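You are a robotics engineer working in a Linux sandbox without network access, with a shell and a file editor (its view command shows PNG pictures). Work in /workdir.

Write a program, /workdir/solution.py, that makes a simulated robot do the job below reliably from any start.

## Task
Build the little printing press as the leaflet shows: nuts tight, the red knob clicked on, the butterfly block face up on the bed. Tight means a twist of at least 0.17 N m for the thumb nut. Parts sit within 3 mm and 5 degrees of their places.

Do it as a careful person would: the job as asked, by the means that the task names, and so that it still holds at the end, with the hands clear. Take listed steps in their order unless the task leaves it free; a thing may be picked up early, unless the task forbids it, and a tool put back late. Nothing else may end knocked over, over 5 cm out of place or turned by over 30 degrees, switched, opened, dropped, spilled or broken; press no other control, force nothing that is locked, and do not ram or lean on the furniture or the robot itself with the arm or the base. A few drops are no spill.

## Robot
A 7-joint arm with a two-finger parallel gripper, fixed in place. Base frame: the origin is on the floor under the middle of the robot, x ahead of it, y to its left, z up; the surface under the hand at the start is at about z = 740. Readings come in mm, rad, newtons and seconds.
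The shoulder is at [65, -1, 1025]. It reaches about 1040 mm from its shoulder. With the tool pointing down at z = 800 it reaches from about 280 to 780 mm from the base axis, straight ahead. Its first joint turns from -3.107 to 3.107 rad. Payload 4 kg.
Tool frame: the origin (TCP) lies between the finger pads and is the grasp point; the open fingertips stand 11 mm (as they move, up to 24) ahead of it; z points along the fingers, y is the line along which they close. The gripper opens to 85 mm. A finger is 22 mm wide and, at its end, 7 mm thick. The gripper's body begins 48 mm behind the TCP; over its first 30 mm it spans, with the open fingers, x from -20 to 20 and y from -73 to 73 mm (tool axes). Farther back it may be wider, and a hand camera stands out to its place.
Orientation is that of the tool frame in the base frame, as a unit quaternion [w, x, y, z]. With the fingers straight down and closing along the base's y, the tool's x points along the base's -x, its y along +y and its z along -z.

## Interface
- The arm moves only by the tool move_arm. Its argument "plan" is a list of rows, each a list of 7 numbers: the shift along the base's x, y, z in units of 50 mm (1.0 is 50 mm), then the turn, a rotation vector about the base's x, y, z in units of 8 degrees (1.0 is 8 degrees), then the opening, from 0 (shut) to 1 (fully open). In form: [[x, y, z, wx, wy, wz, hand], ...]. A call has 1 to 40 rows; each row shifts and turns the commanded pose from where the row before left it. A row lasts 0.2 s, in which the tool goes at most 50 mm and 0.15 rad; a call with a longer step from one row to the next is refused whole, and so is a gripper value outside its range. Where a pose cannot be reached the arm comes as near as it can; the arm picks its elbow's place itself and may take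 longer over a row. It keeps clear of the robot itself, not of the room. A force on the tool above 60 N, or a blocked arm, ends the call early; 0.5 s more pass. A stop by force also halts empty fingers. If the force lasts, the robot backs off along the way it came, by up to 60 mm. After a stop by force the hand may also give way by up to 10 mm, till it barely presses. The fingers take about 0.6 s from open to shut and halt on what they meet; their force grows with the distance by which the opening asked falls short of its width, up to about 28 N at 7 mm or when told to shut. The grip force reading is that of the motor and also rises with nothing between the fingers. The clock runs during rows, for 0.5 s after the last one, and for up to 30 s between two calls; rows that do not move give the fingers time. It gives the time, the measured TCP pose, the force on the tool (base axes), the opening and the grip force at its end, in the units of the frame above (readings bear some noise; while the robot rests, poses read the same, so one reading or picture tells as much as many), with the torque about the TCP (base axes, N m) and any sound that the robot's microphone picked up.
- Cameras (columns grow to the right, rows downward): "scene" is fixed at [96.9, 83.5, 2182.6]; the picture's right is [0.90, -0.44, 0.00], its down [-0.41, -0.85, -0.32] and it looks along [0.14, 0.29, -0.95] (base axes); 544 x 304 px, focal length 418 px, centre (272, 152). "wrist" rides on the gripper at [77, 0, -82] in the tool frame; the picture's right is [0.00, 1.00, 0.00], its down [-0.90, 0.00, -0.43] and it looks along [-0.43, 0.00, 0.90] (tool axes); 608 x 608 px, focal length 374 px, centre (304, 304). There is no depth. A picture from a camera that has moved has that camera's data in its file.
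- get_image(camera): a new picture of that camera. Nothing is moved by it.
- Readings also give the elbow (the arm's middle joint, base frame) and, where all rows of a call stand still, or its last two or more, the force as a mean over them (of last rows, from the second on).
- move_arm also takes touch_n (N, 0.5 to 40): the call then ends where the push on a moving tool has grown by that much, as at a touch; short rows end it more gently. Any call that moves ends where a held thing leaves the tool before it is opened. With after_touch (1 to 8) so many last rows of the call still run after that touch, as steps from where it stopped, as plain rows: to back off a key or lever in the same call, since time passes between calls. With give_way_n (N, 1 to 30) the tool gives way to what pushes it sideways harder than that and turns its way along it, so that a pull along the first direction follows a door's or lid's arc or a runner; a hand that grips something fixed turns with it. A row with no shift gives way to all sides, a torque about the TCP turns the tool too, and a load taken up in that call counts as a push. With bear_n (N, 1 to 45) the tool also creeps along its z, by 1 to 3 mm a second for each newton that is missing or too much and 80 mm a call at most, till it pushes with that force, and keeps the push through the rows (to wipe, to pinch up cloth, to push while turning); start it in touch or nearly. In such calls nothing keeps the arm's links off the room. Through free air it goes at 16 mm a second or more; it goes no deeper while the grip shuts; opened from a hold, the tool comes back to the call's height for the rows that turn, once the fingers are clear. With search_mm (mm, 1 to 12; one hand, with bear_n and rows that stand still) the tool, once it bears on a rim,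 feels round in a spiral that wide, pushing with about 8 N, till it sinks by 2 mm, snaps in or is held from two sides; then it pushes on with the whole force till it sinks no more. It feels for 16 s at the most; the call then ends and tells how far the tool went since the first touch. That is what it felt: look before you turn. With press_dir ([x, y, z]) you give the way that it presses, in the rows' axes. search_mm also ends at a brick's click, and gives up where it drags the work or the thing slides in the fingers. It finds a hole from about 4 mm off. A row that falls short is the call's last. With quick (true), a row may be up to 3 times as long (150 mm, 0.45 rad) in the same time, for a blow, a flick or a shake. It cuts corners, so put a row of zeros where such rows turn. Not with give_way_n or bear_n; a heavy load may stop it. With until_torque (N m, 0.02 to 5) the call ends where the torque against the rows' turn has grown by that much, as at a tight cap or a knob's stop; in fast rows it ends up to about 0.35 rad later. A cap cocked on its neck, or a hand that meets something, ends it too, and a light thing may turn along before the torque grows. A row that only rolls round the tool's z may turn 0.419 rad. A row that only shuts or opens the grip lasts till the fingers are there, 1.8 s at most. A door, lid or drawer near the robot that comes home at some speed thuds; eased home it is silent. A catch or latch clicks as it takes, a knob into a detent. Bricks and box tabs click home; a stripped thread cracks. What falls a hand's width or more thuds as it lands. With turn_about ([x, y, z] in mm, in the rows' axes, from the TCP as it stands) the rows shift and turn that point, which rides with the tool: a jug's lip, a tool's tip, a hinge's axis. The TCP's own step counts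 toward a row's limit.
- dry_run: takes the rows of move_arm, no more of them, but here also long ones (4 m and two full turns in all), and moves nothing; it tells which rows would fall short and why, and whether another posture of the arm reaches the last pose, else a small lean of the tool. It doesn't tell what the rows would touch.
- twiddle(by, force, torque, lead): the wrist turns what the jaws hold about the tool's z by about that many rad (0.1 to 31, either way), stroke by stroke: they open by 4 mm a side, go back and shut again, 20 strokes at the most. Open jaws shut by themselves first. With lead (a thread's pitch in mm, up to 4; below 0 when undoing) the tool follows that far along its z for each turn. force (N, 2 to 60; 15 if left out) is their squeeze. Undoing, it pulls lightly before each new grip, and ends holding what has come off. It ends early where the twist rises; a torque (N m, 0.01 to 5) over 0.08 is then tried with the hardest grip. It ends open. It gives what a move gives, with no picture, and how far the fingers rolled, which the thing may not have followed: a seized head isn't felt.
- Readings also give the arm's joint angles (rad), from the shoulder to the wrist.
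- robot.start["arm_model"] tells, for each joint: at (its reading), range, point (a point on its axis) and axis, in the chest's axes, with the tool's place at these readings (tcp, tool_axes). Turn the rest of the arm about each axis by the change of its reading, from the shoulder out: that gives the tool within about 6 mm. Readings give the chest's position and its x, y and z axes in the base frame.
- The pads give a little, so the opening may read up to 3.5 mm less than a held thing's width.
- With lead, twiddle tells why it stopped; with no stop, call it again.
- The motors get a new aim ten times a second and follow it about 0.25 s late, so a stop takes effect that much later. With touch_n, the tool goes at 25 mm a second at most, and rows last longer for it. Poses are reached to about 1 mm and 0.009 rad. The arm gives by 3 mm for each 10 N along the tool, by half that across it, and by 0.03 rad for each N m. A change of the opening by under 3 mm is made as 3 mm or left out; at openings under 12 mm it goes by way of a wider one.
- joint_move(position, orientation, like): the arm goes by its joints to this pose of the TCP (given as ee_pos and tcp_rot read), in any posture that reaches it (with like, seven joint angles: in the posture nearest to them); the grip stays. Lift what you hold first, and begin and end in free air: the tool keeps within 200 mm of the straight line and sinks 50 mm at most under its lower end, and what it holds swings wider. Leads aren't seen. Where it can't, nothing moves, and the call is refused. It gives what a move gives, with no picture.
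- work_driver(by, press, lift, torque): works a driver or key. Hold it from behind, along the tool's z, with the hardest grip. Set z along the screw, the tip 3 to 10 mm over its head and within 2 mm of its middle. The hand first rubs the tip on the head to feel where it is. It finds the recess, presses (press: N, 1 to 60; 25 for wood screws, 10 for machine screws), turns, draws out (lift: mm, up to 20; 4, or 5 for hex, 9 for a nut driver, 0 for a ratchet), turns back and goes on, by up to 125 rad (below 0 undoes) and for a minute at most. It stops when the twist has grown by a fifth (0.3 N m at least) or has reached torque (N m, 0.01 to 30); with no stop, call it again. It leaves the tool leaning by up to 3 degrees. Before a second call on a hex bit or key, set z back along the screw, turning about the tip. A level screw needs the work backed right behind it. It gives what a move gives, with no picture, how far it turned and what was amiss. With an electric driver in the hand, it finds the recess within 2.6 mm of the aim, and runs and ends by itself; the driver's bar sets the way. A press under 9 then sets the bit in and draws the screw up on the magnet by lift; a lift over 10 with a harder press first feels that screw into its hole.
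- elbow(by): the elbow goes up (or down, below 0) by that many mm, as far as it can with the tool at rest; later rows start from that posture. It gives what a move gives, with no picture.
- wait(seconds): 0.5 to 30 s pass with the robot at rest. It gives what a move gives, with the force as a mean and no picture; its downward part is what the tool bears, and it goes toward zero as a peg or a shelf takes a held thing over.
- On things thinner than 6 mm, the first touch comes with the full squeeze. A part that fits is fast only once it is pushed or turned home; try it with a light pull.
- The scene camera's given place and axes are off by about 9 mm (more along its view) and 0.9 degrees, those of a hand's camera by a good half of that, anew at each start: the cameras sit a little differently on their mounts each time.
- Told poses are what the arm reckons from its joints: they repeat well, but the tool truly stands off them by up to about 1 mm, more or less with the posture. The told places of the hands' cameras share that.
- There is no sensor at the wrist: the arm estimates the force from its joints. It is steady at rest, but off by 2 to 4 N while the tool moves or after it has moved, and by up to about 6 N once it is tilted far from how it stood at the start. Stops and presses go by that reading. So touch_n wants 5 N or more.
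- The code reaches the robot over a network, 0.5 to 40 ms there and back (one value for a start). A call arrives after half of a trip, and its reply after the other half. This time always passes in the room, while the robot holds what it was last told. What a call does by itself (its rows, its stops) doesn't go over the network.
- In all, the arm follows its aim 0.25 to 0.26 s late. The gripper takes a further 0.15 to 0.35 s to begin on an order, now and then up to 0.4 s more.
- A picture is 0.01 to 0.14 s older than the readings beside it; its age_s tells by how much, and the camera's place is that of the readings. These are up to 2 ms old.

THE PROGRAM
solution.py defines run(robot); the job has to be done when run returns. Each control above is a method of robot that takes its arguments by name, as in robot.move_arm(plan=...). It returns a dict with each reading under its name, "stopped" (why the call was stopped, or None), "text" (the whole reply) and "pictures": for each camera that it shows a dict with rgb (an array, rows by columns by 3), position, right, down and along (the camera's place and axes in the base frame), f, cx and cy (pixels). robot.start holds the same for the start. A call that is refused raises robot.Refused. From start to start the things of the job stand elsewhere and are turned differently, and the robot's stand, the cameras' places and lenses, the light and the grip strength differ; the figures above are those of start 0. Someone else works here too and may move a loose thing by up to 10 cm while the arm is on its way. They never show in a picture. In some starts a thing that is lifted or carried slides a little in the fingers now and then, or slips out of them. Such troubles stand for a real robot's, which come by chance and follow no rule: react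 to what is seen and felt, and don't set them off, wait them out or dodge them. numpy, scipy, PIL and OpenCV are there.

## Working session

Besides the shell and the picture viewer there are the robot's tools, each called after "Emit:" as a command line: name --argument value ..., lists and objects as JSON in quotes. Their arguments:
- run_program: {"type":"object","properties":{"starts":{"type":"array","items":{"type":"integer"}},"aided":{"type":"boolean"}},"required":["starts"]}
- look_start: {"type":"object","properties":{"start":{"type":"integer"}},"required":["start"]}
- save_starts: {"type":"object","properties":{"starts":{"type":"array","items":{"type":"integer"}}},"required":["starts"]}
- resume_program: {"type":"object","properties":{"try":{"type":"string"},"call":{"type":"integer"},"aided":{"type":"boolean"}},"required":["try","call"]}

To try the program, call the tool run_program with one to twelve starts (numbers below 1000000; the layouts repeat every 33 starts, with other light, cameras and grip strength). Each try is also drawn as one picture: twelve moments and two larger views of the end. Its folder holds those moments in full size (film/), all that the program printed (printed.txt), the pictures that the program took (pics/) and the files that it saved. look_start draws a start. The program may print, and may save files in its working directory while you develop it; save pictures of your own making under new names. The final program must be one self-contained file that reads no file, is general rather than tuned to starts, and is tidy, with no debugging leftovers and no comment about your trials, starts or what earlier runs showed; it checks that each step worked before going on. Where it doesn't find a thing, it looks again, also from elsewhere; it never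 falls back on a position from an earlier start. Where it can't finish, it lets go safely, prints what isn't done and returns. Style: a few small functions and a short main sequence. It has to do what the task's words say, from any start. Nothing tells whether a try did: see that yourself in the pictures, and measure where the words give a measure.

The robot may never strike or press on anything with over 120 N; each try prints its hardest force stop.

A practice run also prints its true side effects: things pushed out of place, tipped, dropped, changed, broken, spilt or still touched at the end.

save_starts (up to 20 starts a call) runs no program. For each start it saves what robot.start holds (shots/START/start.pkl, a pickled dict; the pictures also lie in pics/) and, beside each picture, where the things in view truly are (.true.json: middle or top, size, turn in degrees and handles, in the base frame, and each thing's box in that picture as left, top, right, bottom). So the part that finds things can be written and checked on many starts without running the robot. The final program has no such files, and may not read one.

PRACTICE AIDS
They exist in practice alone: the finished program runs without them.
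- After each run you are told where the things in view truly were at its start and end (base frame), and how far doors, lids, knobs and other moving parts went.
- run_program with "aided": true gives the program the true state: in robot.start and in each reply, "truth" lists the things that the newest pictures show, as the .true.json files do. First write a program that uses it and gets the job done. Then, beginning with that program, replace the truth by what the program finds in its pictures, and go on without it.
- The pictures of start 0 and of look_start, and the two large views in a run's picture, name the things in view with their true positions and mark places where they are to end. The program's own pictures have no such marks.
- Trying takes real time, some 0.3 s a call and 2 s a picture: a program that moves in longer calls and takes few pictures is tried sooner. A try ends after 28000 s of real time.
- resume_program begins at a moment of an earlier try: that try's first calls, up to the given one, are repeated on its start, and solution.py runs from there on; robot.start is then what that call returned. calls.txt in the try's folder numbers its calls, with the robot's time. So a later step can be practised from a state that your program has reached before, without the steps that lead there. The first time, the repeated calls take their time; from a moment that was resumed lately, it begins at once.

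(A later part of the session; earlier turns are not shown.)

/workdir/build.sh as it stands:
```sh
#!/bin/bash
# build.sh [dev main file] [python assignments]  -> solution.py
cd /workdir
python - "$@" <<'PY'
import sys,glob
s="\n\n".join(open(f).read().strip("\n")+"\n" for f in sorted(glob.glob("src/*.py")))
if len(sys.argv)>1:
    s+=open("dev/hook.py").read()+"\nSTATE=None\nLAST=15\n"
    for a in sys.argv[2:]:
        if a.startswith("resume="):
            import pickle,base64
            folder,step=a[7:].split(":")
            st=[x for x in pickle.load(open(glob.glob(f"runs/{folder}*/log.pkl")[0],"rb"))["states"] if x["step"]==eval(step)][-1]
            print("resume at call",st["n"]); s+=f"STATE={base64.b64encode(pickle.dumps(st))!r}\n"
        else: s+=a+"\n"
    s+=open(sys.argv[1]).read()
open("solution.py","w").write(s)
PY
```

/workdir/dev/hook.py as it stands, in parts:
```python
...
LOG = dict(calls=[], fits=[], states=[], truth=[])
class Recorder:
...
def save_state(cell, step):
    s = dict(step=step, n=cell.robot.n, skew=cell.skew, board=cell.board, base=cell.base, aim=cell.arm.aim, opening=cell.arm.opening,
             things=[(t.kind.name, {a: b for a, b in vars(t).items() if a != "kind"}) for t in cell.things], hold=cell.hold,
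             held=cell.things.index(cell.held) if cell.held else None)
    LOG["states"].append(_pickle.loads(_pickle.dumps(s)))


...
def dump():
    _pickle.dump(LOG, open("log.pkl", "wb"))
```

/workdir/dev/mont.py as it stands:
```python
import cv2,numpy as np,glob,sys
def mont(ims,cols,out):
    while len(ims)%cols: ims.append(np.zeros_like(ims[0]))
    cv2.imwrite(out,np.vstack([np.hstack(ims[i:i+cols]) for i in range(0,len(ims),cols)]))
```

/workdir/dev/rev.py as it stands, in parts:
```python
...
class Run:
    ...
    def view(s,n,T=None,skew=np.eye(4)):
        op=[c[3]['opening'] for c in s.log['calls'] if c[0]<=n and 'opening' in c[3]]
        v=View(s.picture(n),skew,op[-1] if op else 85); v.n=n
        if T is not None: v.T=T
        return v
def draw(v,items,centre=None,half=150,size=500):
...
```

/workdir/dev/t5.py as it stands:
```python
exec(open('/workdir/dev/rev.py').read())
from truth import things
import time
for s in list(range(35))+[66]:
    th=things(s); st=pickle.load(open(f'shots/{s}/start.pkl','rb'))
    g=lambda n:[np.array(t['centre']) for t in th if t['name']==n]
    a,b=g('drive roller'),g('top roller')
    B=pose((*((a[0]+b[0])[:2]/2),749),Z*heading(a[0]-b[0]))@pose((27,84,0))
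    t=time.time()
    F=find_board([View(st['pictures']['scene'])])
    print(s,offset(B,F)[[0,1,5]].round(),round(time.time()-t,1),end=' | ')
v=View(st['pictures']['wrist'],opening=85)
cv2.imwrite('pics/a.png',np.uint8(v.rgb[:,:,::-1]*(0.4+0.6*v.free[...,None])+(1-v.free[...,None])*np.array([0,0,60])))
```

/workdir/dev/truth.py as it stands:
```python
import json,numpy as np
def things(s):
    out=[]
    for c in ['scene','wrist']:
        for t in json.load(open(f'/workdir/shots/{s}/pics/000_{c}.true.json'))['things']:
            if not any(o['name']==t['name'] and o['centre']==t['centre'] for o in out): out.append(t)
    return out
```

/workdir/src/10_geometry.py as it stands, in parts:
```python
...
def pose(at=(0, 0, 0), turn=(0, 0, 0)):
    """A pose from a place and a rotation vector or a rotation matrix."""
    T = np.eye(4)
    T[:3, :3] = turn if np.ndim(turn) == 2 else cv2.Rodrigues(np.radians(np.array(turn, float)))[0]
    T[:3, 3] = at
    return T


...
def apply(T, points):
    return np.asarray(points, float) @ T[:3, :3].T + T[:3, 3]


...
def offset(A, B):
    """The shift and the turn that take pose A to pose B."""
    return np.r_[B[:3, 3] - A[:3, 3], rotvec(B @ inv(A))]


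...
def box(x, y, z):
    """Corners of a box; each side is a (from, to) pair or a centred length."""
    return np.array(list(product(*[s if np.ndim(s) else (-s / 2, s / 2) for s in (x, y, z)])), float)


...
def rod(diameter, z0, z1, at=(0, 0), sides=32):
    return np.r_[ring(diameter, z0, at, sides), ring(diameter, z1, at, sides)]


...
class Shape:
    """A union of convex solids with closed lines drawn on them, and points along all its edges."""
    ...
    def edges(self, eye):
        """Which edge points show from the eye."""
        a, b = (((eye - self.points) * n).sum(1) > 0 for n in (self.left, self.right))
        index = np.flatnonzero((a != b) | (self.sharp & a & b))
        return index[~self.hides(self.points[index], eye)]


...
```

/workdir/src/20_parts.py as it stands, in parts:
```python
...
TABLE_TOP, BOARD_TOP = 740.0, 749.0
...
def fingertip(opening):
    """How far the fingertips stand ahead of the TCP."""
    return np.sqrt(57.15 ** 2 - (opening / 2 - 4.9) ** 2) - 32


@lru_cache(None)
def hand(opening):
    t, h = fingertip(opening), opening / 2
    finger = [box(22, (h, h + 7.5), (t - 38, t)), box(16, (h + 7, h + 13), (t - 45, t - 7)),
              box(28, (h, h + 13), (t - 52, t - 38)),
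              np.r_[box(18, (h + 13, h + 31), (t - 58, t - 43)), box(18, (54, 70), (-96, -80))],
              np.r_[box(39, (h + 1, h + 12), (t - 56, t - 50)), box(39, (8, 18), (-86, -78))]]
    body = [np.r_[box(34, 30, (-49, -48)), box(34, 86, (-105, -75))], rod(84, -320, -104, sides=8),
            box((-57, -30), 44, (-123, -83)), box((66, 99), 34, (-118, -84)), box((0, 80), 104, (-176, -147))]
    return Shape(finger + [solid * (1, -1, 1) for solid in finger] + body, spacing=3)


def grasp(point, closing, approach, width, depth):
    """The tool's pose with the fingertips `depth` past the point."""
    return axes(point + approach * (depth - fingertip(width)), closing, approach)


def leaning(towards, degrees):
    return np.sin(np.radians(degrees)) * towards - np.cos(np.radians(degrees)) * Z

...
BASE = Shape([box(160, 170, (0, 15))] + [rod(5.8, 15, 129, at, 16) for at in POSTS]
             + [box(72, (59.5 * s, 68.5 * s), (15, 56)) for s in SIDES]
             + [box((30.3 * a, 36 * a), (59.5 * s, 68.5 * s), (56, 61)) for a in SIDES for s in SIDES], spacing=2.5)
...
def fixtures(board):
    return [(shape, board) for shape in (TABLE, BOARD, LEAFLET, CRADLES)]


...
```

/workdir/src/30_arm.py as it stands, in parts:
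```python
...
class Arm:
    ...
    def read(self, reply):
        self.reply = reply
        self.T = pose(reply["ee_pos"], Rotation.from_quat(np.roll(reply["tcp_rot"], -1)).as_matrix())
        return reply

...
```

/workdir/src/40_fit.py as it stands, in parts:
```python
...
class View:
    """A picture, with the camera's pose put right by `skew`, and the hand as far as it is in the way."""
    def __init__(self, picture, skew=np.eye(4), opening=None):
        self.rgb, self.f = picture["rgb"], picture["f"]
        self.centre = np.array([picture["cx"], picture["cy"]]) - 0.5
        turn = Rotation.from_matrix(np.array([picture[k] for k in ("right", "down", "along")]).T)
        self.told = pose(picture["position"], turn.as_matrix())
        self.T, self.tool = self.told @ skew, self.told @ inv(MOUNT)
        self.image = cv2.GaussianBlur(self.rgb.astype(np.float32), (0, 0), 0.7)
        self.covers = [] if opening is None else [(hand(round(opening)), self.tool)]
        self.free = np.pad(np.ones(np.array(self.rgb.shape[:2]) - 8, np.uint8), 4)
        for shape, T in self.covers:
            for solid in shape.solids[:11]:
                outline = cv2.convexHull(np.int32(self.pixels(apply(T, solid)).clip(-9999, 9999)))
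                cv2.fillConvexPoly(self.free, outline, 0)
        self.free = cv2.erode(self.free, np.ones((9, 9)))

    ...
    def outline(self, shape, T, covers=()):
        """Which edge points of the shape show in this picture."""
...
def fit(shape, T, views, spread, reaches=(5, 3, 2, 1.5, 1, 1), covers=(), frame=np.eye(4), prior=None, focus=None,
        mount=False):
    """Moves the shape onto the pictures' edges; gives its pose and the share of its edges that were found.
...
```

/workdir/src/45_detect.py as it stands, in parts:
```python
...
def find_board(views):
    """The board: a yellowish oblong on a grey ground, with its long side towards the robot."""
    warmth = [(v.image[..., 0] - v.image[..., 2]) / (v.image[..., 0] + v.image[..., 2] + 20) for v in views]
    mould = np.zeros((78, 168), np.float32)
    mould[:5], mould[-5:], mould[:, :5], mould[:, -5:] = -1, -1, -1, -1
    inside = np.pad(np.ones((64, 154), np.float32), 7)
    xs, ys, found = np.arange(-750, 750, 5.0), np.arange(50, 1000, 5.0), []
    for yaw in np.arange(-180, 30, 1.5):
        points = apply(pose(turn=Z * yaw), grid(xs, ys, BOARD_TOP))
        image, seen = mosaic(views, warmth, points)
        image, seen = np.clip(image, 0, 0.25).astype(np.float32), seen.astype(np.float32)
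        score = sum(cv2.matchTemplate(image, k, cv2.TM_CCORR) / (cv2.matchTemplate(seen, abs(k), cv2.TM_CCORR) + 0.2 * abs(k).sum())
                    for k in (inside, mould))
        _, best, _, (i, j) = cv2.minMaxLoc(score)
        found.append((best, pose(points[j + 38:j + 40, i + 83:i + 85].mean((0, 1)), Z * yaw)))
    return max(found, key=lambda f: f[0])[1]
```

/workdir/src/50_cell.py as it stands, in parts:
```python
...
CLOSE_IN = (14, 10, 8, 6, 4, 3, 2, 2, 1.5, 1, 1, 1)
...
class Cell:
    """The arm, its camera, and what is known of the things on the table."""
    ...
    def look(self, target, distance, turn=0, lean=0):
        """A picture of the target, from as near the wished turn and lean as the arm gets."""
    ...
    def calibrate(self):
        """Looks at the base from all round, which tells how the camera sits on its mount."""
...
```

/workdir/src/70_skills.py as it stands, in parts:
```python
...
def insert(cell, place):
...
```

View /workdir/pics/a.png

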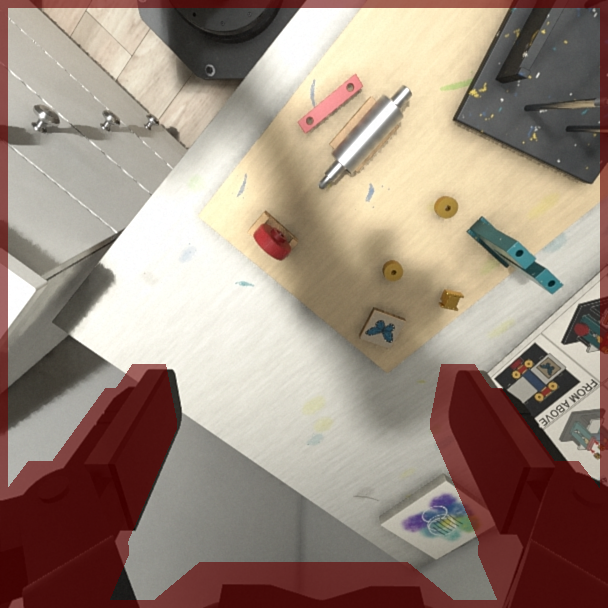

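```bash
cd /workdir && OMP_NUM_THREADS=1 python -c "
import sys,pickle;sys.path.insert(0,'dev')
from mont import *
ims=[]
for s in (7,9):
    st=pickle.load(open(f'shots/{s}/start.pkl','rb'))
    ims.append(np.hstack([st['pictures']['scene']['rgb'],cv2.resize(st['pictures']['wrist']['rgb'],(304,304))])[:,:,::-1])
mont(ims,1,'pics/a.png')
"
```

```text
(no output)
```

View /workdir/pics/a.png

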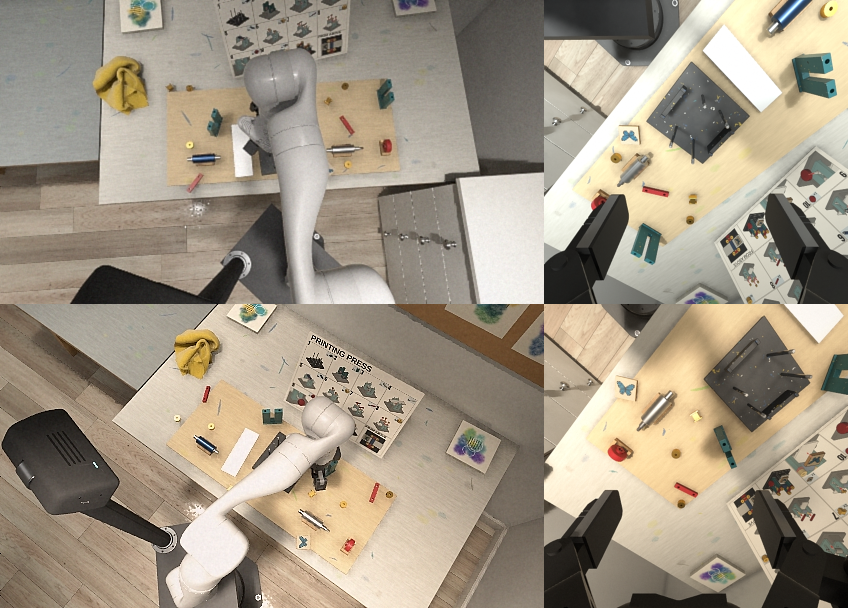

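```bash
cd /workdir && sed -i 's/np.arange(50, 1000, 5.0)/np.arange(130, 950, 5.0)/' src/45_detect.py && sed -i "s/F=find_board(\[View(st\['pictures'\]\['scene'\])\])/F=find_board([View(st['pictures']['scene']),View(st['pictures']['wrist'],opening=85)])/" dev/t5.py && sed -i 's/np.ones((9, 9))/np.ones((13, 13))/' src/40_fit.py && OMP_NUM_THREADS=1 python dev/t5.py && cat > dev/m_survey.py <<'EOF'


def run(robot):
    cell = Cell(Recorder(robot))
    try:
        p = robot.start["pictures"]
        cell.board = find_board([View(p["scene"]), View(p["wrist"], opening=85)])
        cell.fixtures, cell.base = fixtures(cell.board), cell.board
        spots = [(x, -90) for x in (-300, -100, 100, 300)] + [(x, 100) for x in (300, 100, -100, -300)]
        views = [cell.look(apply(cell.board, (x, y, 0)), 330, 0, 10) for x, y in spots]
        t = next(t for n, ts in LOG["truth"] for t in ts if t["name"] == "press base")
        cell.base = pose((*t["centre"][:2], BOARD_TOP), Z * t["yaw"])
        q = cell.calibrate()
        print(round(q, 2), np.round(offset(np.eye(4), cell.skew), 2))
        save_state(cell, 0)
    except Exception:
        print(_tb.format_exc()[-500:])
    dump()
EOF
./build.sh dev/m_survey.py
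```

```text
0 [-5. 13. -1.] 2.0 | 1 [ 3. -8. -0.] 1.9 | 2 [-0.  1. -1.] 2.0 | 3 [ 17. -18.  -0.] 2.0 | 4 [-4.  7.  0.] 1.9 | 5 [  1. -17.   3.] 2.0 | 6 [13. 17.  0.] 2.0 | 7 [3. 7. 0.] 2.0 | 8 [1. 9. 1.] 1.9 | 9 [3. 7. 0.] 2.0 | 10 [ 10. -15.  -0.] 1.9 | 11 [5. 4. 0.] 1.9 | 12 [-19.  10.  -0.] 2.0 | 13 [-8. -7.  0.] 2.1 | 14 [ -3. -28.  -0.] 2.0 | 15 [ -1. -11.   0.] 2.0 | 16 [-6.  4.  2.] 2.0 | 17 [-5. -0. -1.] 2.2 | 18 [-4.  7.  0.] 2.6 | 19 [-11.  -0.   0.] 2.1 | 20 [-10. -33.  -1.] 2.1 | 21 [-4. -0.  0.] 2.1 | 22 [20. 17.  0.] 2.1 | 23 [ 6. -2. -1.] 2.1 | 24 [  3. -14.   1.] 2.2 | 25 [-13.  -3.  -0.] 2.1 | 26 [  7. -16.  -1.] 2.1 | 27 [-9.  3. -1.] 2.4 | 28 [-7.  3.  0.] 2.2 | 29 [ 14. -18.  -0.] 2.2 | 30 [-2.  8. -0.] 2.1 | 31 [-11. -15.   0.] 2.0 | 32 [10. -8.  0.] 2.1 | 33 [ 1. -4.  1.] 2.0 | 34 [14. 10. -0.] 2.1 | 66 [-13.   2.   1.] 2.0 | 
```

Emit:
run_program --starts '[100,104,105,106,107,111]' --aided true

```text
start 100: the program ran to its end; ended at 48 s after 30 calls; force stops 0; side effects: none; picture: runs/017_start100/film.png
truly, at the start (base frame, mm): press base middle [497.0, 398.0, 813.0], turned 143.0 degrees; side frame middle [607.0, 552.0, 795.0], turned 82.0 degrees; bearing block middle [325.0, 649.0, 760.0], turned 155.0 degrees; bridge bar middle [305.0, 574.0, 754.0], turned 54.0 degrees; side frame middle [754.0, 360.0, 795.0], turned 130.0 degrees; bearing block middle [515.0, 211.0, 760.0], turned 110.0 degrees; bridge bar middle [697.0, 255.0, 754.0], turned -36.0 degrees; drive roller middle [596.0, 220.0, 774.0], turned -136.0 degrees; top roller middle [266.0, 549.0, 774.0], turned -136.0 degrees; press bed middle [372.0, 478.0, 753.0], turned -43.0 degrees; butterfly printing block middle [629.0, 281.0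, 754.0], turned -128.0 degrees; thumb nut middle [260.0, 678.0, 755.0], turned 171.0 degrees; thumb nut middle [179.0, 537.0, 755.0], turned -91.0 degrees; thumb nut middle [752.0, 124.0, 755.0], turned 20.0 degrees; thumb nut middle [758.0, 250.0, 755.0], turned 173.0 degrees; drive knob middle [693.0, 123.0, 781.0], turned -135.0 degrees
truly, at the end (base frame, mm): press base middle [497.0, 398.0, 813.0], turned 143.0 degrees; side frame middle [607.0, 552.0, 795.0], turned 82.0 degrees; bearing block middle [325.0, 649.0, 760.0], turned 155.0 degrees; bridge bar middle [305.0, 574.0, 754.0], turned 54.0 degrees; side frame middle [754.0, 360.0, 795.0], turned 130.0 degrees; bearing block middle [515.0, 211.0, 760.0], turned 110.0 degrees; bridge bar middle [697.0, 255.0, 754.0], turned -36.0 degrees; drive roller middle [596.0, 220.0, 774.0], turned -136.0 degrees; top roller middle [266.0, 549.0, 774.0], turned -136.0 degrees; press bed middle [372.0, 478.0, 753.0], turned -43.0 degrees; butterfly printing block middle [629.0, 281.0, 754.0], turned -128.0 degrees; thumb nut middle [260.0, 678.0, 755.0], turned 171.0 degrees; thumb nut middle [179.0, 537.0, 755.0], turned -91.0 degrees; thumb nut middle [752.0, 124.0, 755.0], turned 20.0 degrees; thumb nut middle [758.0, 250.0, 755.0], turned 173.0 degrees; drive knob middle [693.0, 123.0, 781.0], turned -135.0 degrees
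0.83 [ 3.7  -5.01  3.61 -0.18  0.09 -0.31]

start 104: the program ran to its end; ended at 48 s after 30 calls; force stops 0; side effects: none; picture: runs/017_start104/film.png
truly, at the start (base frame, mm): press base middle [269.0, 395.0, 813.0], turned 129.0 degrees; side frame middle [317.0, 583.0, 795.0], turned 13.0 degrees; bearing block middle [363.0, 705.0, 751.0], turned -36.0 degrees; bridge bar middle [168.0, 759.0, 754.0], turned 124.0 degrees; side frame middle [608.0, 356.0, 795.0], turned 63.0 degrees; bearing block middle [403.0, 158.0, 760.0], turned 21.0 degrees; bridge bar middle [566.0, 320.0, 754.0], turned 53.0 degrees; drive roller middle [419.0, 255.0, 774.0], turned -136.0 degrees; top roller middle [90.0, 584.0, 774.0], turned -136.0 degrees; press bed middle [195.0, 513.0, 753.0], turned -43.0 degrees; butterfly printing block middle [601.0, 232.0, 754.0], turned 166.0 degrees; thumb nut middle [6.0, 629.0, 755.0], turned 96.0 degrees; thumb nut middle [21.0, 568.0, 755.0], turned 51.0 degrees; thumb nut middle [487.0, 247.0, 755.0], turned -117.0 degrees; thumb nut middle [494.0, 190.0, 755.0], turned 149.0 degrees; drive knob middle [516.0, 159.0, 781.0], turned -135.0 degrees
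truly, at the end (base frame, mm): press base middle [269.0, 395.0, 813.0], turned 129.0 degrees; side frame middle [317.0, 583.0, 795.0], turned 13.0 degrees; bearing block middle [363.0, 705.0, 751.0], turned -36.0 degrees; bridge bar middle [168.0, 759.0, 754.0], turned 124.0 degrees; side frame middle [608.0, 356.0, 795.0], turned 63.0 degrees; bearing block middle [403.0, 158.0, 760.0], turned 21.0 degrees; drive roller middle [419.0, 255.0, 774.0], turned -136.0 degrees; top roller middle [90.0, 584.0, 774.0], turned -136.0 degrees; press bed middle [195.0, 513.0, 753.0], turned -43.0 degrees; butterfly printing block middle [601.0, 232.0, 754.0], turned 166.0 degrees; thumb nut middle [6.0, 629.0, 755.0], turned 96.0 degrees; thumb nut middle [21.0, 568.0, 755.0], turned 51.0 degrees; thumb nut middle [487.0, 247.0, 755.0], turned -117.0 degrees; thumb nut middle [494.0, 190.0, 755.0], turned 149.0 degrees; drive knob middle [516.0, 159.0, 781.0], turned -135.0 degrees; press board middle [333.0, 460.0, 753.0], turned -45.0 degrees
0.0 [-0.16 -1.23 -3.32 -0.12 -0.37  0.11]

start 105: the program ran to its end; ended at 49 s after 30 calls; force stops 0; side effects: none; picture: runs/017_start105/film.png
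truly, at the start (base frame, mm): press base middle [291.0, 429.0, 813.0], turned -38.0 degrees; side frame middle [305.0, 701.0, 795.0], turned -74.0 degrees; bearing block middle [211.0, 690.0, 760.0], turned -138.0 degrees; bridge bar middle [221.0, 780.0, 754.0], turned -75.0 degrees; side frame middle [528.0, 455.0, 795.0], turned -170.0 degrees; bearing block middle [494.0, 267.0, 760.0], turned 107.0 degrees; bridge bar middle [612.0, 297.0, 754.0], turned -7.0 degrees; drive roller middle [419.0, 255.0, 774.0], turned -136.0 degrees; top roller middle [90.0, 584.0, 774.0], turned -136.0 degrees; press bed middle [154.0, 494.0, 753.0], turned 130.0 degrees; butterfly printing block middle [477.0, 393.0, 754.0], turned 42.0 degrees; thumb nut middle [28.0, 729.0, 751.0], turned -136.0 degrees; thumb nut middle [139.0, 631.0, 755.0], turned -112.0 degrees; thumb nut middle [480.0, 90.0, 755.0], turned 6.0 degrees; thumb nut middle [332.0, 277.0, 755.0], turned -31.0 degrees; drive knob middle [516.0, 159.0, 781.0], turned -135.0 degrees
truly, at the end (base frame, mm): press base middle [291.0, 429.0, 813.0], turned -38.0 degrees; side frame middle [305.0, 701.0, 795.0], turned -74.0 degrees; bridge bar middle [221.0, 780.0, 754.0], turned -75.0 degrees; side frame middle [528.0, 455.0, 795.0], turned -170.0 degrees; bearing block middle [494.0, 267.0, 760.0], turned 107.0 degrees; bridge bar middle [612.0, 297.0, 754.0], turned -7.0 degrees; drive roller middle [419.0, 255.0, 774.0], turned -136.0 degrees; top roller middle [90.0, 584.0, 774.0], turned -136.0 degrees; press bed middle [154.0, 494.0, 753.0], turned 130.0 degrees; butterfly printing block middle [477.0, 393.0, 754.0], turned 42.0 degrees; thumb nut middle [28.0, 729.0, 751.0], turned -136.0 degrees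; thumb nut middle [139.0, 631.0, 755.0], turned -112.0 degrees; thumb nut middle [480.0, 90.0, 755.0], turned 6.0 degrees; thumb nut middle [332.0, 277.0, 755.0], turned -31.0 degrees; drive knob middle [516.0, 159.0, 781.0], turned -135.0 degrees; press board middle [333.0, 460.0, 753.0], turned -45.0 degrees
0.8 [-1.37 -2.3  -0.44  0.15  0.32 -0.53]

start 106: the program ran to its end; ended at 49 s after 30 calls; force stops 0; side effects: none; picture: runs/017_start106/film.png
truly, at the start (base frame, mm): press base middle [325.0, 312.0, 813.0], turned 139.0 degrees; side frame middle [234.0, 528.0, 795.0], turned 115.0 degrees; bearing block middle [228.0, 746.0, 751.0], turned 169.0 degrees; bridge bar middle [45.0, 450.0, 754.0], turned 95.0 degrees; side frame middle [684.0, 163.0, 795.0], turned 137.0 degrees; bearing block middle [551.0, 298.0, 760.0], turned -180.0 degrees; bridge bar middle [531.0, 196.0, 754.0], turned -16.0 degrees; drive roller middle [454.0, 149.0, 774.0], turned -136.0 degrees; top roller middle [125.0, 478.0, 774.0], turned -136.0 degrees; press bed middle [231.0, 407.0, 753.0], turned -43.0 degrees; butterfly printing block middle [366.0, 151.0, 754.0], turned -92.0 degrees; thumb nut middle [127.0, 549.0, 755.0], turned 76.0 degrees; thumb nut middle [272.0, 694.0, 752.0], turned -97.0 degrees; thumb nut middle [426.0, 107.0, 755.0], turned 179.0 degrees; thumb nut middle [635.0, 288.0, 755.0], turned 169.0 degrees; drive knob middle [552.0, 53.0, 781.0], turned -135.0 degrees
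truly, at the end (base frame, mm): press base middle [325.0, 312.0, 813.0], turned 139.0 degrees; side frame middle [234.0, 528.0, 795.0], turned 115.0 degrees; bearing block middle [228.0, 746.0, 751.0], turned 169.0 degrees; bridge bar middle [45.0, 450.0, 754.0], turned 95.0 degrees; side frame middle [684.0, 163.0, 795.0], turned 137.0 degrees; bearing block middle [551.0, 298.0, 760.0], turned -180.0 degrees; bridge bar middle [531.0, 196.0, 754.0], turned -16.0 degrees; drive roller middle [454.0, 149.0, 774.0], turned -136.0 degrees; top roller middle [125.0, 478.0, 774.0], turned -136.0 degrees; press bed middle [231.0, 407.0, 753.0], turned -43.0 degrees; butterfly printing block middle [366.0, 151.0, 754.0], turned -92.0 degrees; thumb nut middle [127.0, 549.0, 755.0], turned 76.0 degrees; thumb nut middle [272.0, 694.0, 752.0], turned -97.0 degrees; thumb nut middle [426.0, 107.0, 755.0], turned 179.0 degrees; thumb nut middle [635.0, 288.0, 755.0], turned 169.0 degrees; drive knob middle [552.0, 53.0, 781.0], turned -135.0 degrees
0.0 [ 1.21  4.6  -5.5  -0.   -0.91  0.3 ]

start 107: the program ran to its end; ended at 54 s after 31 calls; force stops 0; side effects: none; picture: runs/017_start107/film.png
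truly, at the start (base frame, mm): press base middle [471.0, 36.0, 813.0], turned -5.0 degrees; side frame middle [550.0, 171.0, 795.0], turned 75.0 degrees; bearing block middle [284.0, 276.0, 751.0], turned 163.0 degrees; bridge bar middle [644.0, 280.0, 747.0], turned 163.0 degrees; side frame middle [560.0, -184.0, 795.0], turned -21.0 degrees; bearing block middle [483.0, -273.0, 760.0], turned 88.0 degrees; bridge bar middle [526.0, -334.0, 754.0], turned -150.0 degrees; drive roller middle [377.0, -166.0, 774.0], turned 179.0 degrees; top roller middle [376.0, 300.0, 774.0], turned 179.0 degrees; press bed middle [385.0, 190.0, 753.0], turned 89.0 degrees; butterfly printing block middle [474.0, -179.0, 754.0], turned 35.0 degrees; thumb nut middle [462.0, 424.0, 755.0], turned -79.0 degrees; thumb nut middle [600.0, 299.0, 755.0], turned -2.0 degrees; thumb nut middle [532.0, -272.0, 755.0], turned 170.0 degrees; thumb nut middle [582.0, -336.0, 755.0], turned -1.0 degrees; drive knob middle [377.0, -303.0, 781.0], turned 180.0 degrees
truly, at the end (base frame, mm): press base middle [471.0, 36.0, 813.0], turned -5.0 degrees; side frame middle [550.0, 171.0, 795.0], turned 75.0 degrees; bearing block middle [284.0, 276.0, 751.0], turned 163.0 degrees; bridge bar middle [644.0, 280.0, 747.0], turned 163.0 degrees; side frame middle [560.0, -184.0, 795.0], turned -21.0 degrees; bearing block middle [483.0, -273.0, 760.0], turned 88.0 degrees; bridge bar middle [526.0, -334.0, 754.0], turned -150.0 degrees; drive roller middle [377.0, -166.0, 774.0], turned 179.0 degrees; top roller middle [376.0, 300.0, 774.0], turned 179.0 degrees; press bed middle [385.0, 190.0, 753.0], turned 89.0 degrees; butterfly printing block middle [474.0, -179.0, 754.0], turned 35.0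 degrees; thumb nut middle [462.0, 424.0, 755.0], turned -79.0 degrees; thumb nut middle [600.0, 299.0, 755.0], turned -2.0 degrees; thumb nut middle [582.0, -336.0, 755.0], turned -1.0 degrees; press board middle [461.0, 40.0, 753.0], turned -90.0 degrees; press leaflet middle [798.0, 25.0, 873.0], turned -94.0 degrees
0.78 [ 3.32  3.56  8.31  0.24 -0.73  0.39]

start 111: the program ran to its end; ended at 53 s after 30 calls; force stops 0; side effects: none; picture: runs/017_start111/film.png
truly, at the start (base frame, mm): press base middle [363.0, 326.0, 813.0], turned 139.0 degrees; side frame middle [435.0, 521.0, 795.0], turned -153.0 degrees; bearing block middle [144.0, 698.0, 750.0], turned 51.0 degrees; bridge bar middle [283.0, 659.0, 754.0], turned -100.0 degrees; side frame middle [551.0, 334.0, 795.0], turned -146.0 degrees; bearing block middle [636.0, 274.0, 760.0], turned -57.0 degrees; bridge bar middle [545.0, 149.0, 754.0], turned 136.0 degrees; drive roller middle [456.0, 138.0, 774.0], turned -137.0 degrees; top roller middle [135.0, 476.0, 774.0], turned -137.0 degrees; press bed middle [239.0, 402.0, 753.0], turned -44.0 degrees; butterfly printing block middle [506.0, 218.0, 754.0], turned 87.0 degrees; thumb nut middle [134.0, 652.0, 755.0], turned 85.0 degrees; thumb nut middle [218.0, 274.0, 755.0], turned 33.0 degrees; thumb nut middle [486.0, 21.0, 755.0], turned -140.0 degrees; thumb nut middle [685.0, 222.0, 755.0], turned -92.0 degrees; drive knob middle [551.0, 40.0, 781.0], turned -137.0 degrees
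truly, at the end (base frame, mm): press base middle [363.0, 326.0, 813.0], turned 139.0 degrees; side frame middle [435.0, 521.0, 795.0], turned -153.0 degrees; bearing block middle [144.0, 698.0, 750.0], turned 51.0 degrees; bridge bar middle [283.0, 659.0, 754.0], turned -100.0 degrees; side frame middle [551.0, 334.0, 795.0], turned -146.0 degrees; bearing block middle [636.0, 274.0, 760.0], turned -57.0 degrees; bridge bar middle [545.0, 149.0, 754.0], turned 136.0 degrees; drive roller middle [456.0, 138.0, 774.0], turned -137.0 degrees; top roller middle [135.0, 476.0, 774.0], turned -137.0 degrees; press bed middle [239.0, 402.0, 753.0], turned -44.0 degrees; butterfly printing block middle [506.0, 218.0, 754.0], turned 87.0 degrees; thumb nut middle [134.0, 652.0, 755.0], turned 85.0 degrees; thumb nut middle [218.0, 274.0, 755.0], turned 33.0 degrees; thumb nut middle [486.0, 21.0, 755.0], turned -140.0 degrees; thumb nut middle [685.0, 222.0, 755.0], turned -92.0 degrees; drive knob middle [551.0, 40.0, 781.0], turned -137.0 degrees
0.0 [ 1.02 -1.31 -3.32  0.21 -0.07 -0.2 ]
```

```bash
cd /workdir && cat > dev/t3.py <<'EOF'
exec(open('/workdir/dev/rev.py').read())
r=Run('017_start104')
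f=r.fits[-1]; print(f[2],f[3])
ims=[draw(r.view(n),[],None,304,400) for n in r.ns]
mont(ims,4,'pics/a.png')
print([ (n,[t['centre'] for t in ts if t['name']=='press base']) for n,ts in r.log['truth'] if ts][::4])
EOF
OMP_NUM_THREADS=1 python dev/t3.py | cut -c1-600
```

```text
[[ -0.63  -0.78   0.   269.  ]
 [  0.78  -0.63   0.   395.  ]
 [  0.     0.     1.   749.  ]
 [  0.     0.     0.     1.  ]] [[ -0.62  -0.78   0.   268.97]
 [  0.78  -0.62  -0.   395.  ]
 [  0.    -0.     1.   749.2 ]
 [  0.     0.     0.     1.  ]]
[(0, [[269.0, 395.0, 813.0]]), (4, [[269.0, 395.0, 813.0]]), (8, [[269.0, 395.0, 813.0]]), (12, [[269.0, 395.0, 813.0]]), (16, [[269.0, 395.0, 813.0]]), (20, [[269.0, 395.0, 813.0]]), (24, [[269.0, 395.0, 813.0]]), (28, [[269.0, 395.0, 813.0]])]
```

View /workdir/pics/a.png

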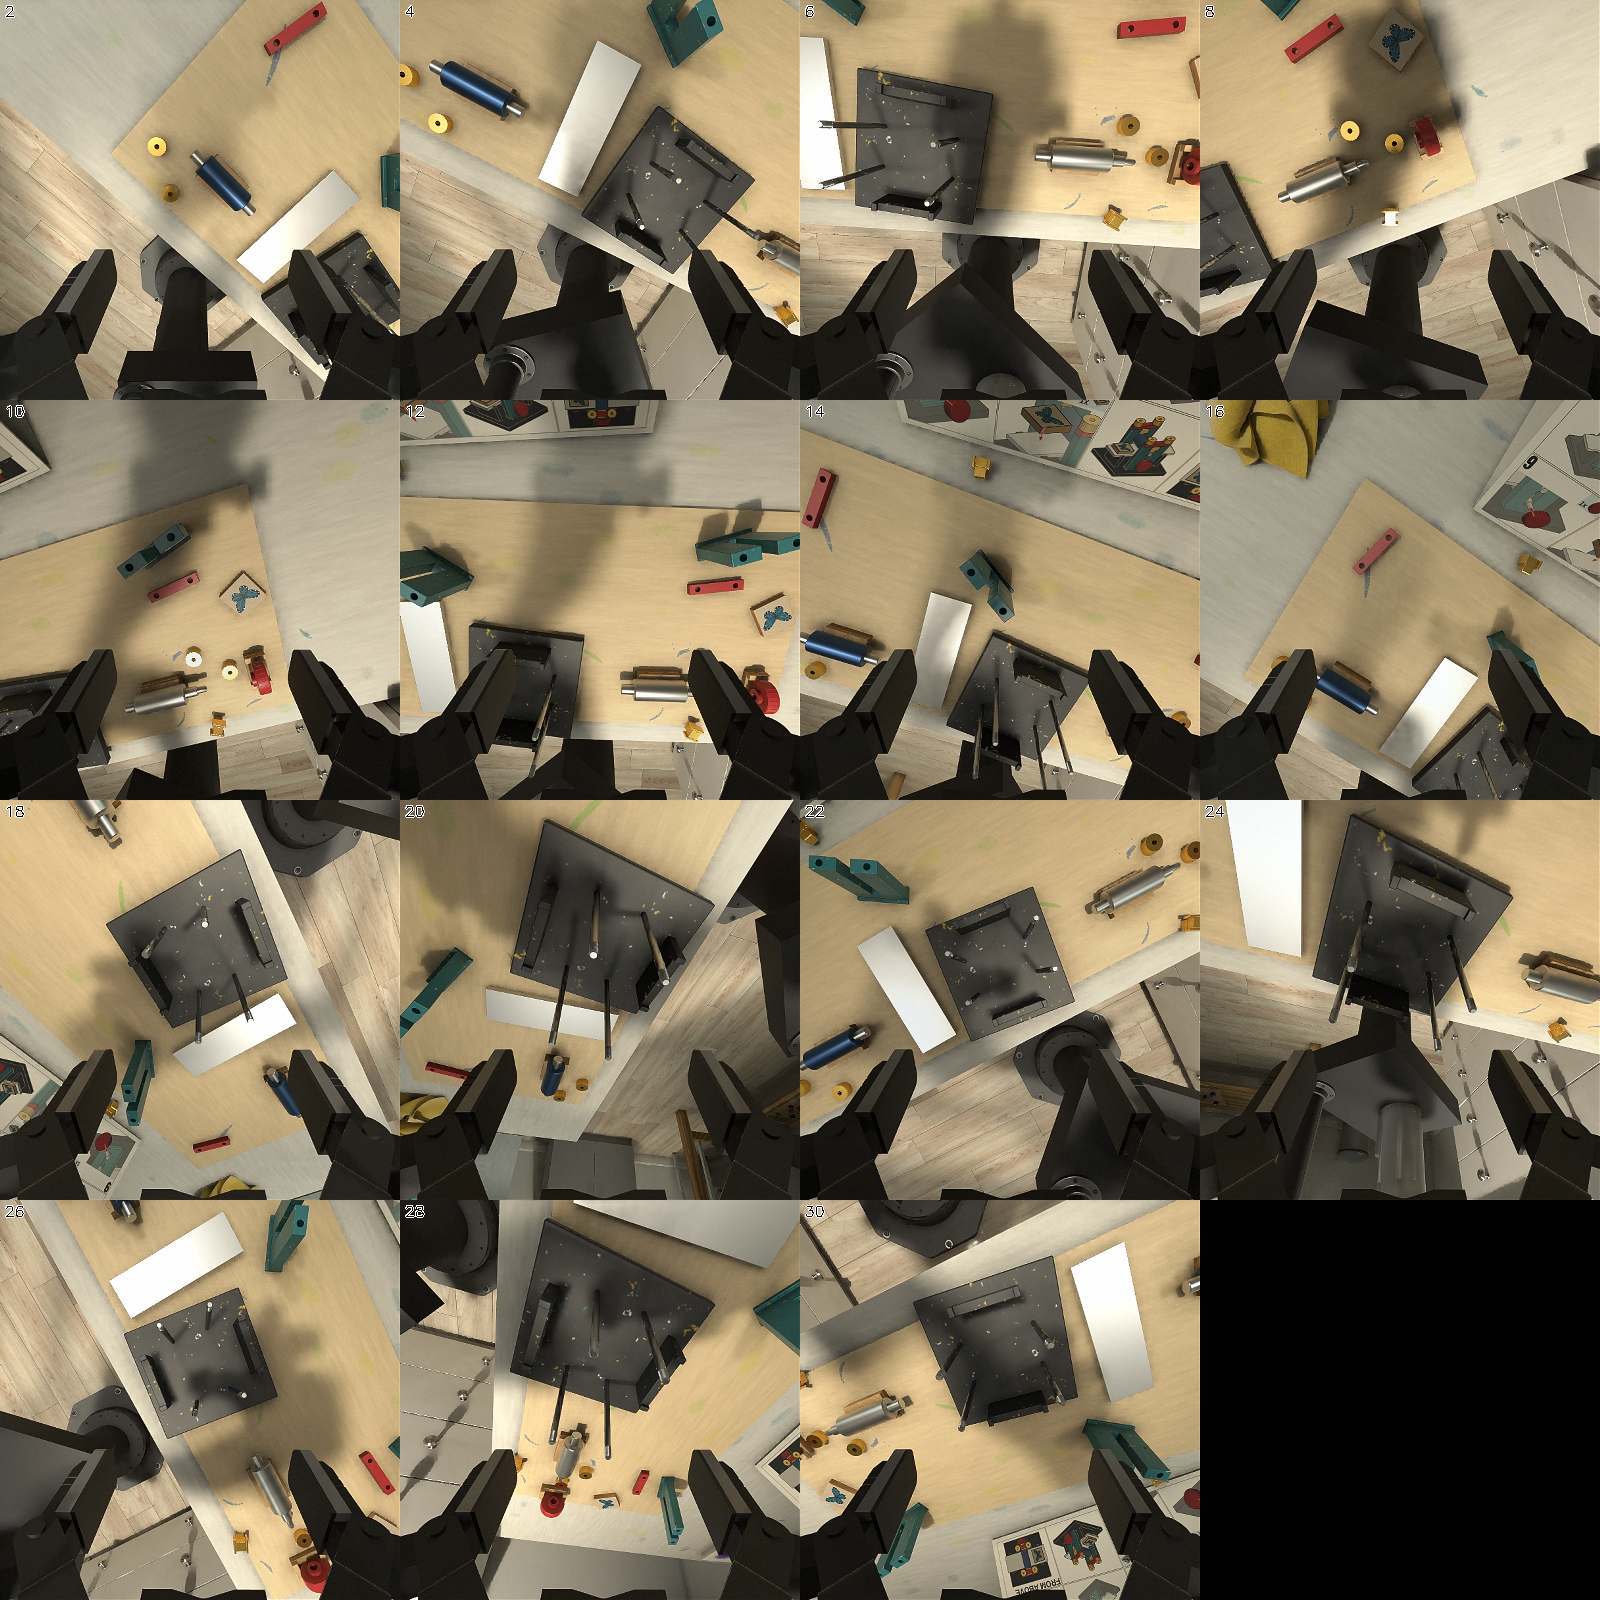

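```bash
cd /workdir && cat > dev/t3.py <<'EOF'
exec(open('/workdir/dev/rev.py').read())
r=Run('017_start104')
f=r.fits[-1]; print(f[4])
V=[r.view(n,T) for n,T in f[5]]
for v in V:
    idx=v.outline(BASE,f[3]); print(len(idx), len(BASE.edges(apply(inv(f[3]),v.T[:3,3]))), np.linalg.det(v.T[:3,:3]), np.linalg.det(f[3][:3,:3]))
V=[r.view(n) for n,T in f[5]]
for k in range(1,13):
    for v in V: v.T=v.told
    T,q=fit(BASE,f[2],V,(20,20,1,.3,.3,10),CLOSE_IN[:k],mount=True); print(k,q,offset(f[2],T))
EOF
OMP_NUM_THREADS=1 python dev/t3.py | cut -c1-600
```

```text
0.0
0 964 1.0000000000000004 1.0000000000000004
0 1004 1.0000000000000007 1.0000000000000004
0 944 1.0000000000000002 1.0000000000000004
0 987 1.0000000000000002 1.0000000000000004
0 944 1.0 1.0000000000000004
0 1004 1.0000000000000004 1.0000000000000004
0 897 0.9999999999999999 1.0000000000000004
1 0.5527619833355933 [ 0.15  0.22  0.37  0.21 -0.15  0.14]
2 0.6861848142551686 [ 0.02  0.07  0.08  0.13 -0.02 -0.25]
3 0.7171125390140926 [-0.02  0.03  0.21  0.07  0.   -0.41]
4 0.7488630964858468 [-0.03 -0.    0.2   0.05  0.01 -0.51]
5 0.0 [-0.03 -0.    0.2   0.05  0.01 -0.51]
6 0.0 [-0.03 -0.    0.2   0.05  0.01 -0.51]
7 0.0 [-0.03 -0.    0.2   0.05  0.01 -0.51]
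8 0.0 [-0.03 -0.    0.2   0.05  0.01 -0.51]
9 0.0 [-0.03 -0.    0.2   0.05  0.01 -0.51]
10 0.0 [-0.03 -0.    0.2   0.05  0.01 -0.51]
11 0.0 [-0.03 -0.    0.2   0.05  0.01 -0.51]
12 0.0 [-0.03 -0.    0.2   0.05  0.01 -0.51]
```

```bash
cd /workdir && python - <<'EOF'
p='/workdir/src/20_parts.py'; s=open(p).read()
a=s.index("@lru_cache(None)\ndef hand"); b=s.index("def grasp")
s=s[:a]+'''@lru_cache(None)
def jaws(opening):
    """The fingers and the palm: what the camera sees of the hand."""
    t, h = fingertip(opening), opening / 2
    finger = [box(22, (h, h + 7.5), (t - 38, t)), box(16, (h + 7, h + 13), (t - 45, t - 7)),
              box(28, (h, h + 13), (t - 52, t - 38)),
              np.r_[box(18, (h + 13, h + 31), (t - 58, t - 43)), box(18, (54, 70), (-96, -80))],
              np.r_[box(39, (h + 1, h + 12), (t - 56, t - 50)), box(39, (8, 18), (-86, -78))]]
    palm = np.r_[box(34, 30, (-49, -48)), box(34, 86, (-105, -75))]
    return Shape(finger + [solid * (1, -1, 1) for solid in finger] + [palm], spacing=50)


@lru_cache(None)
def hand(opening):
    return Shape(jaws(opening).solids + [rod(84, -320, -104, sides=8), box((-57, -30), 44, (-123, -83)),
                                         box((60, 105), 44, (-118, -78)), box((0, 80), 104, (-176, -147))], spacing=3)


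'''+s[b:]
open(p,'w').write(s)
p='/workdir/src/40_fit.py'; s=open(p).read()
s=s.replace("[(hand(round(opening)), self.tool)]","[(jaws(round(opening)), self.tool)]").replace("shape.solids[:11]","shape.solids")
open(p,'w').write(s)
EOF
./build.sh dev/m_survey.py
```

```text
(no output)
```

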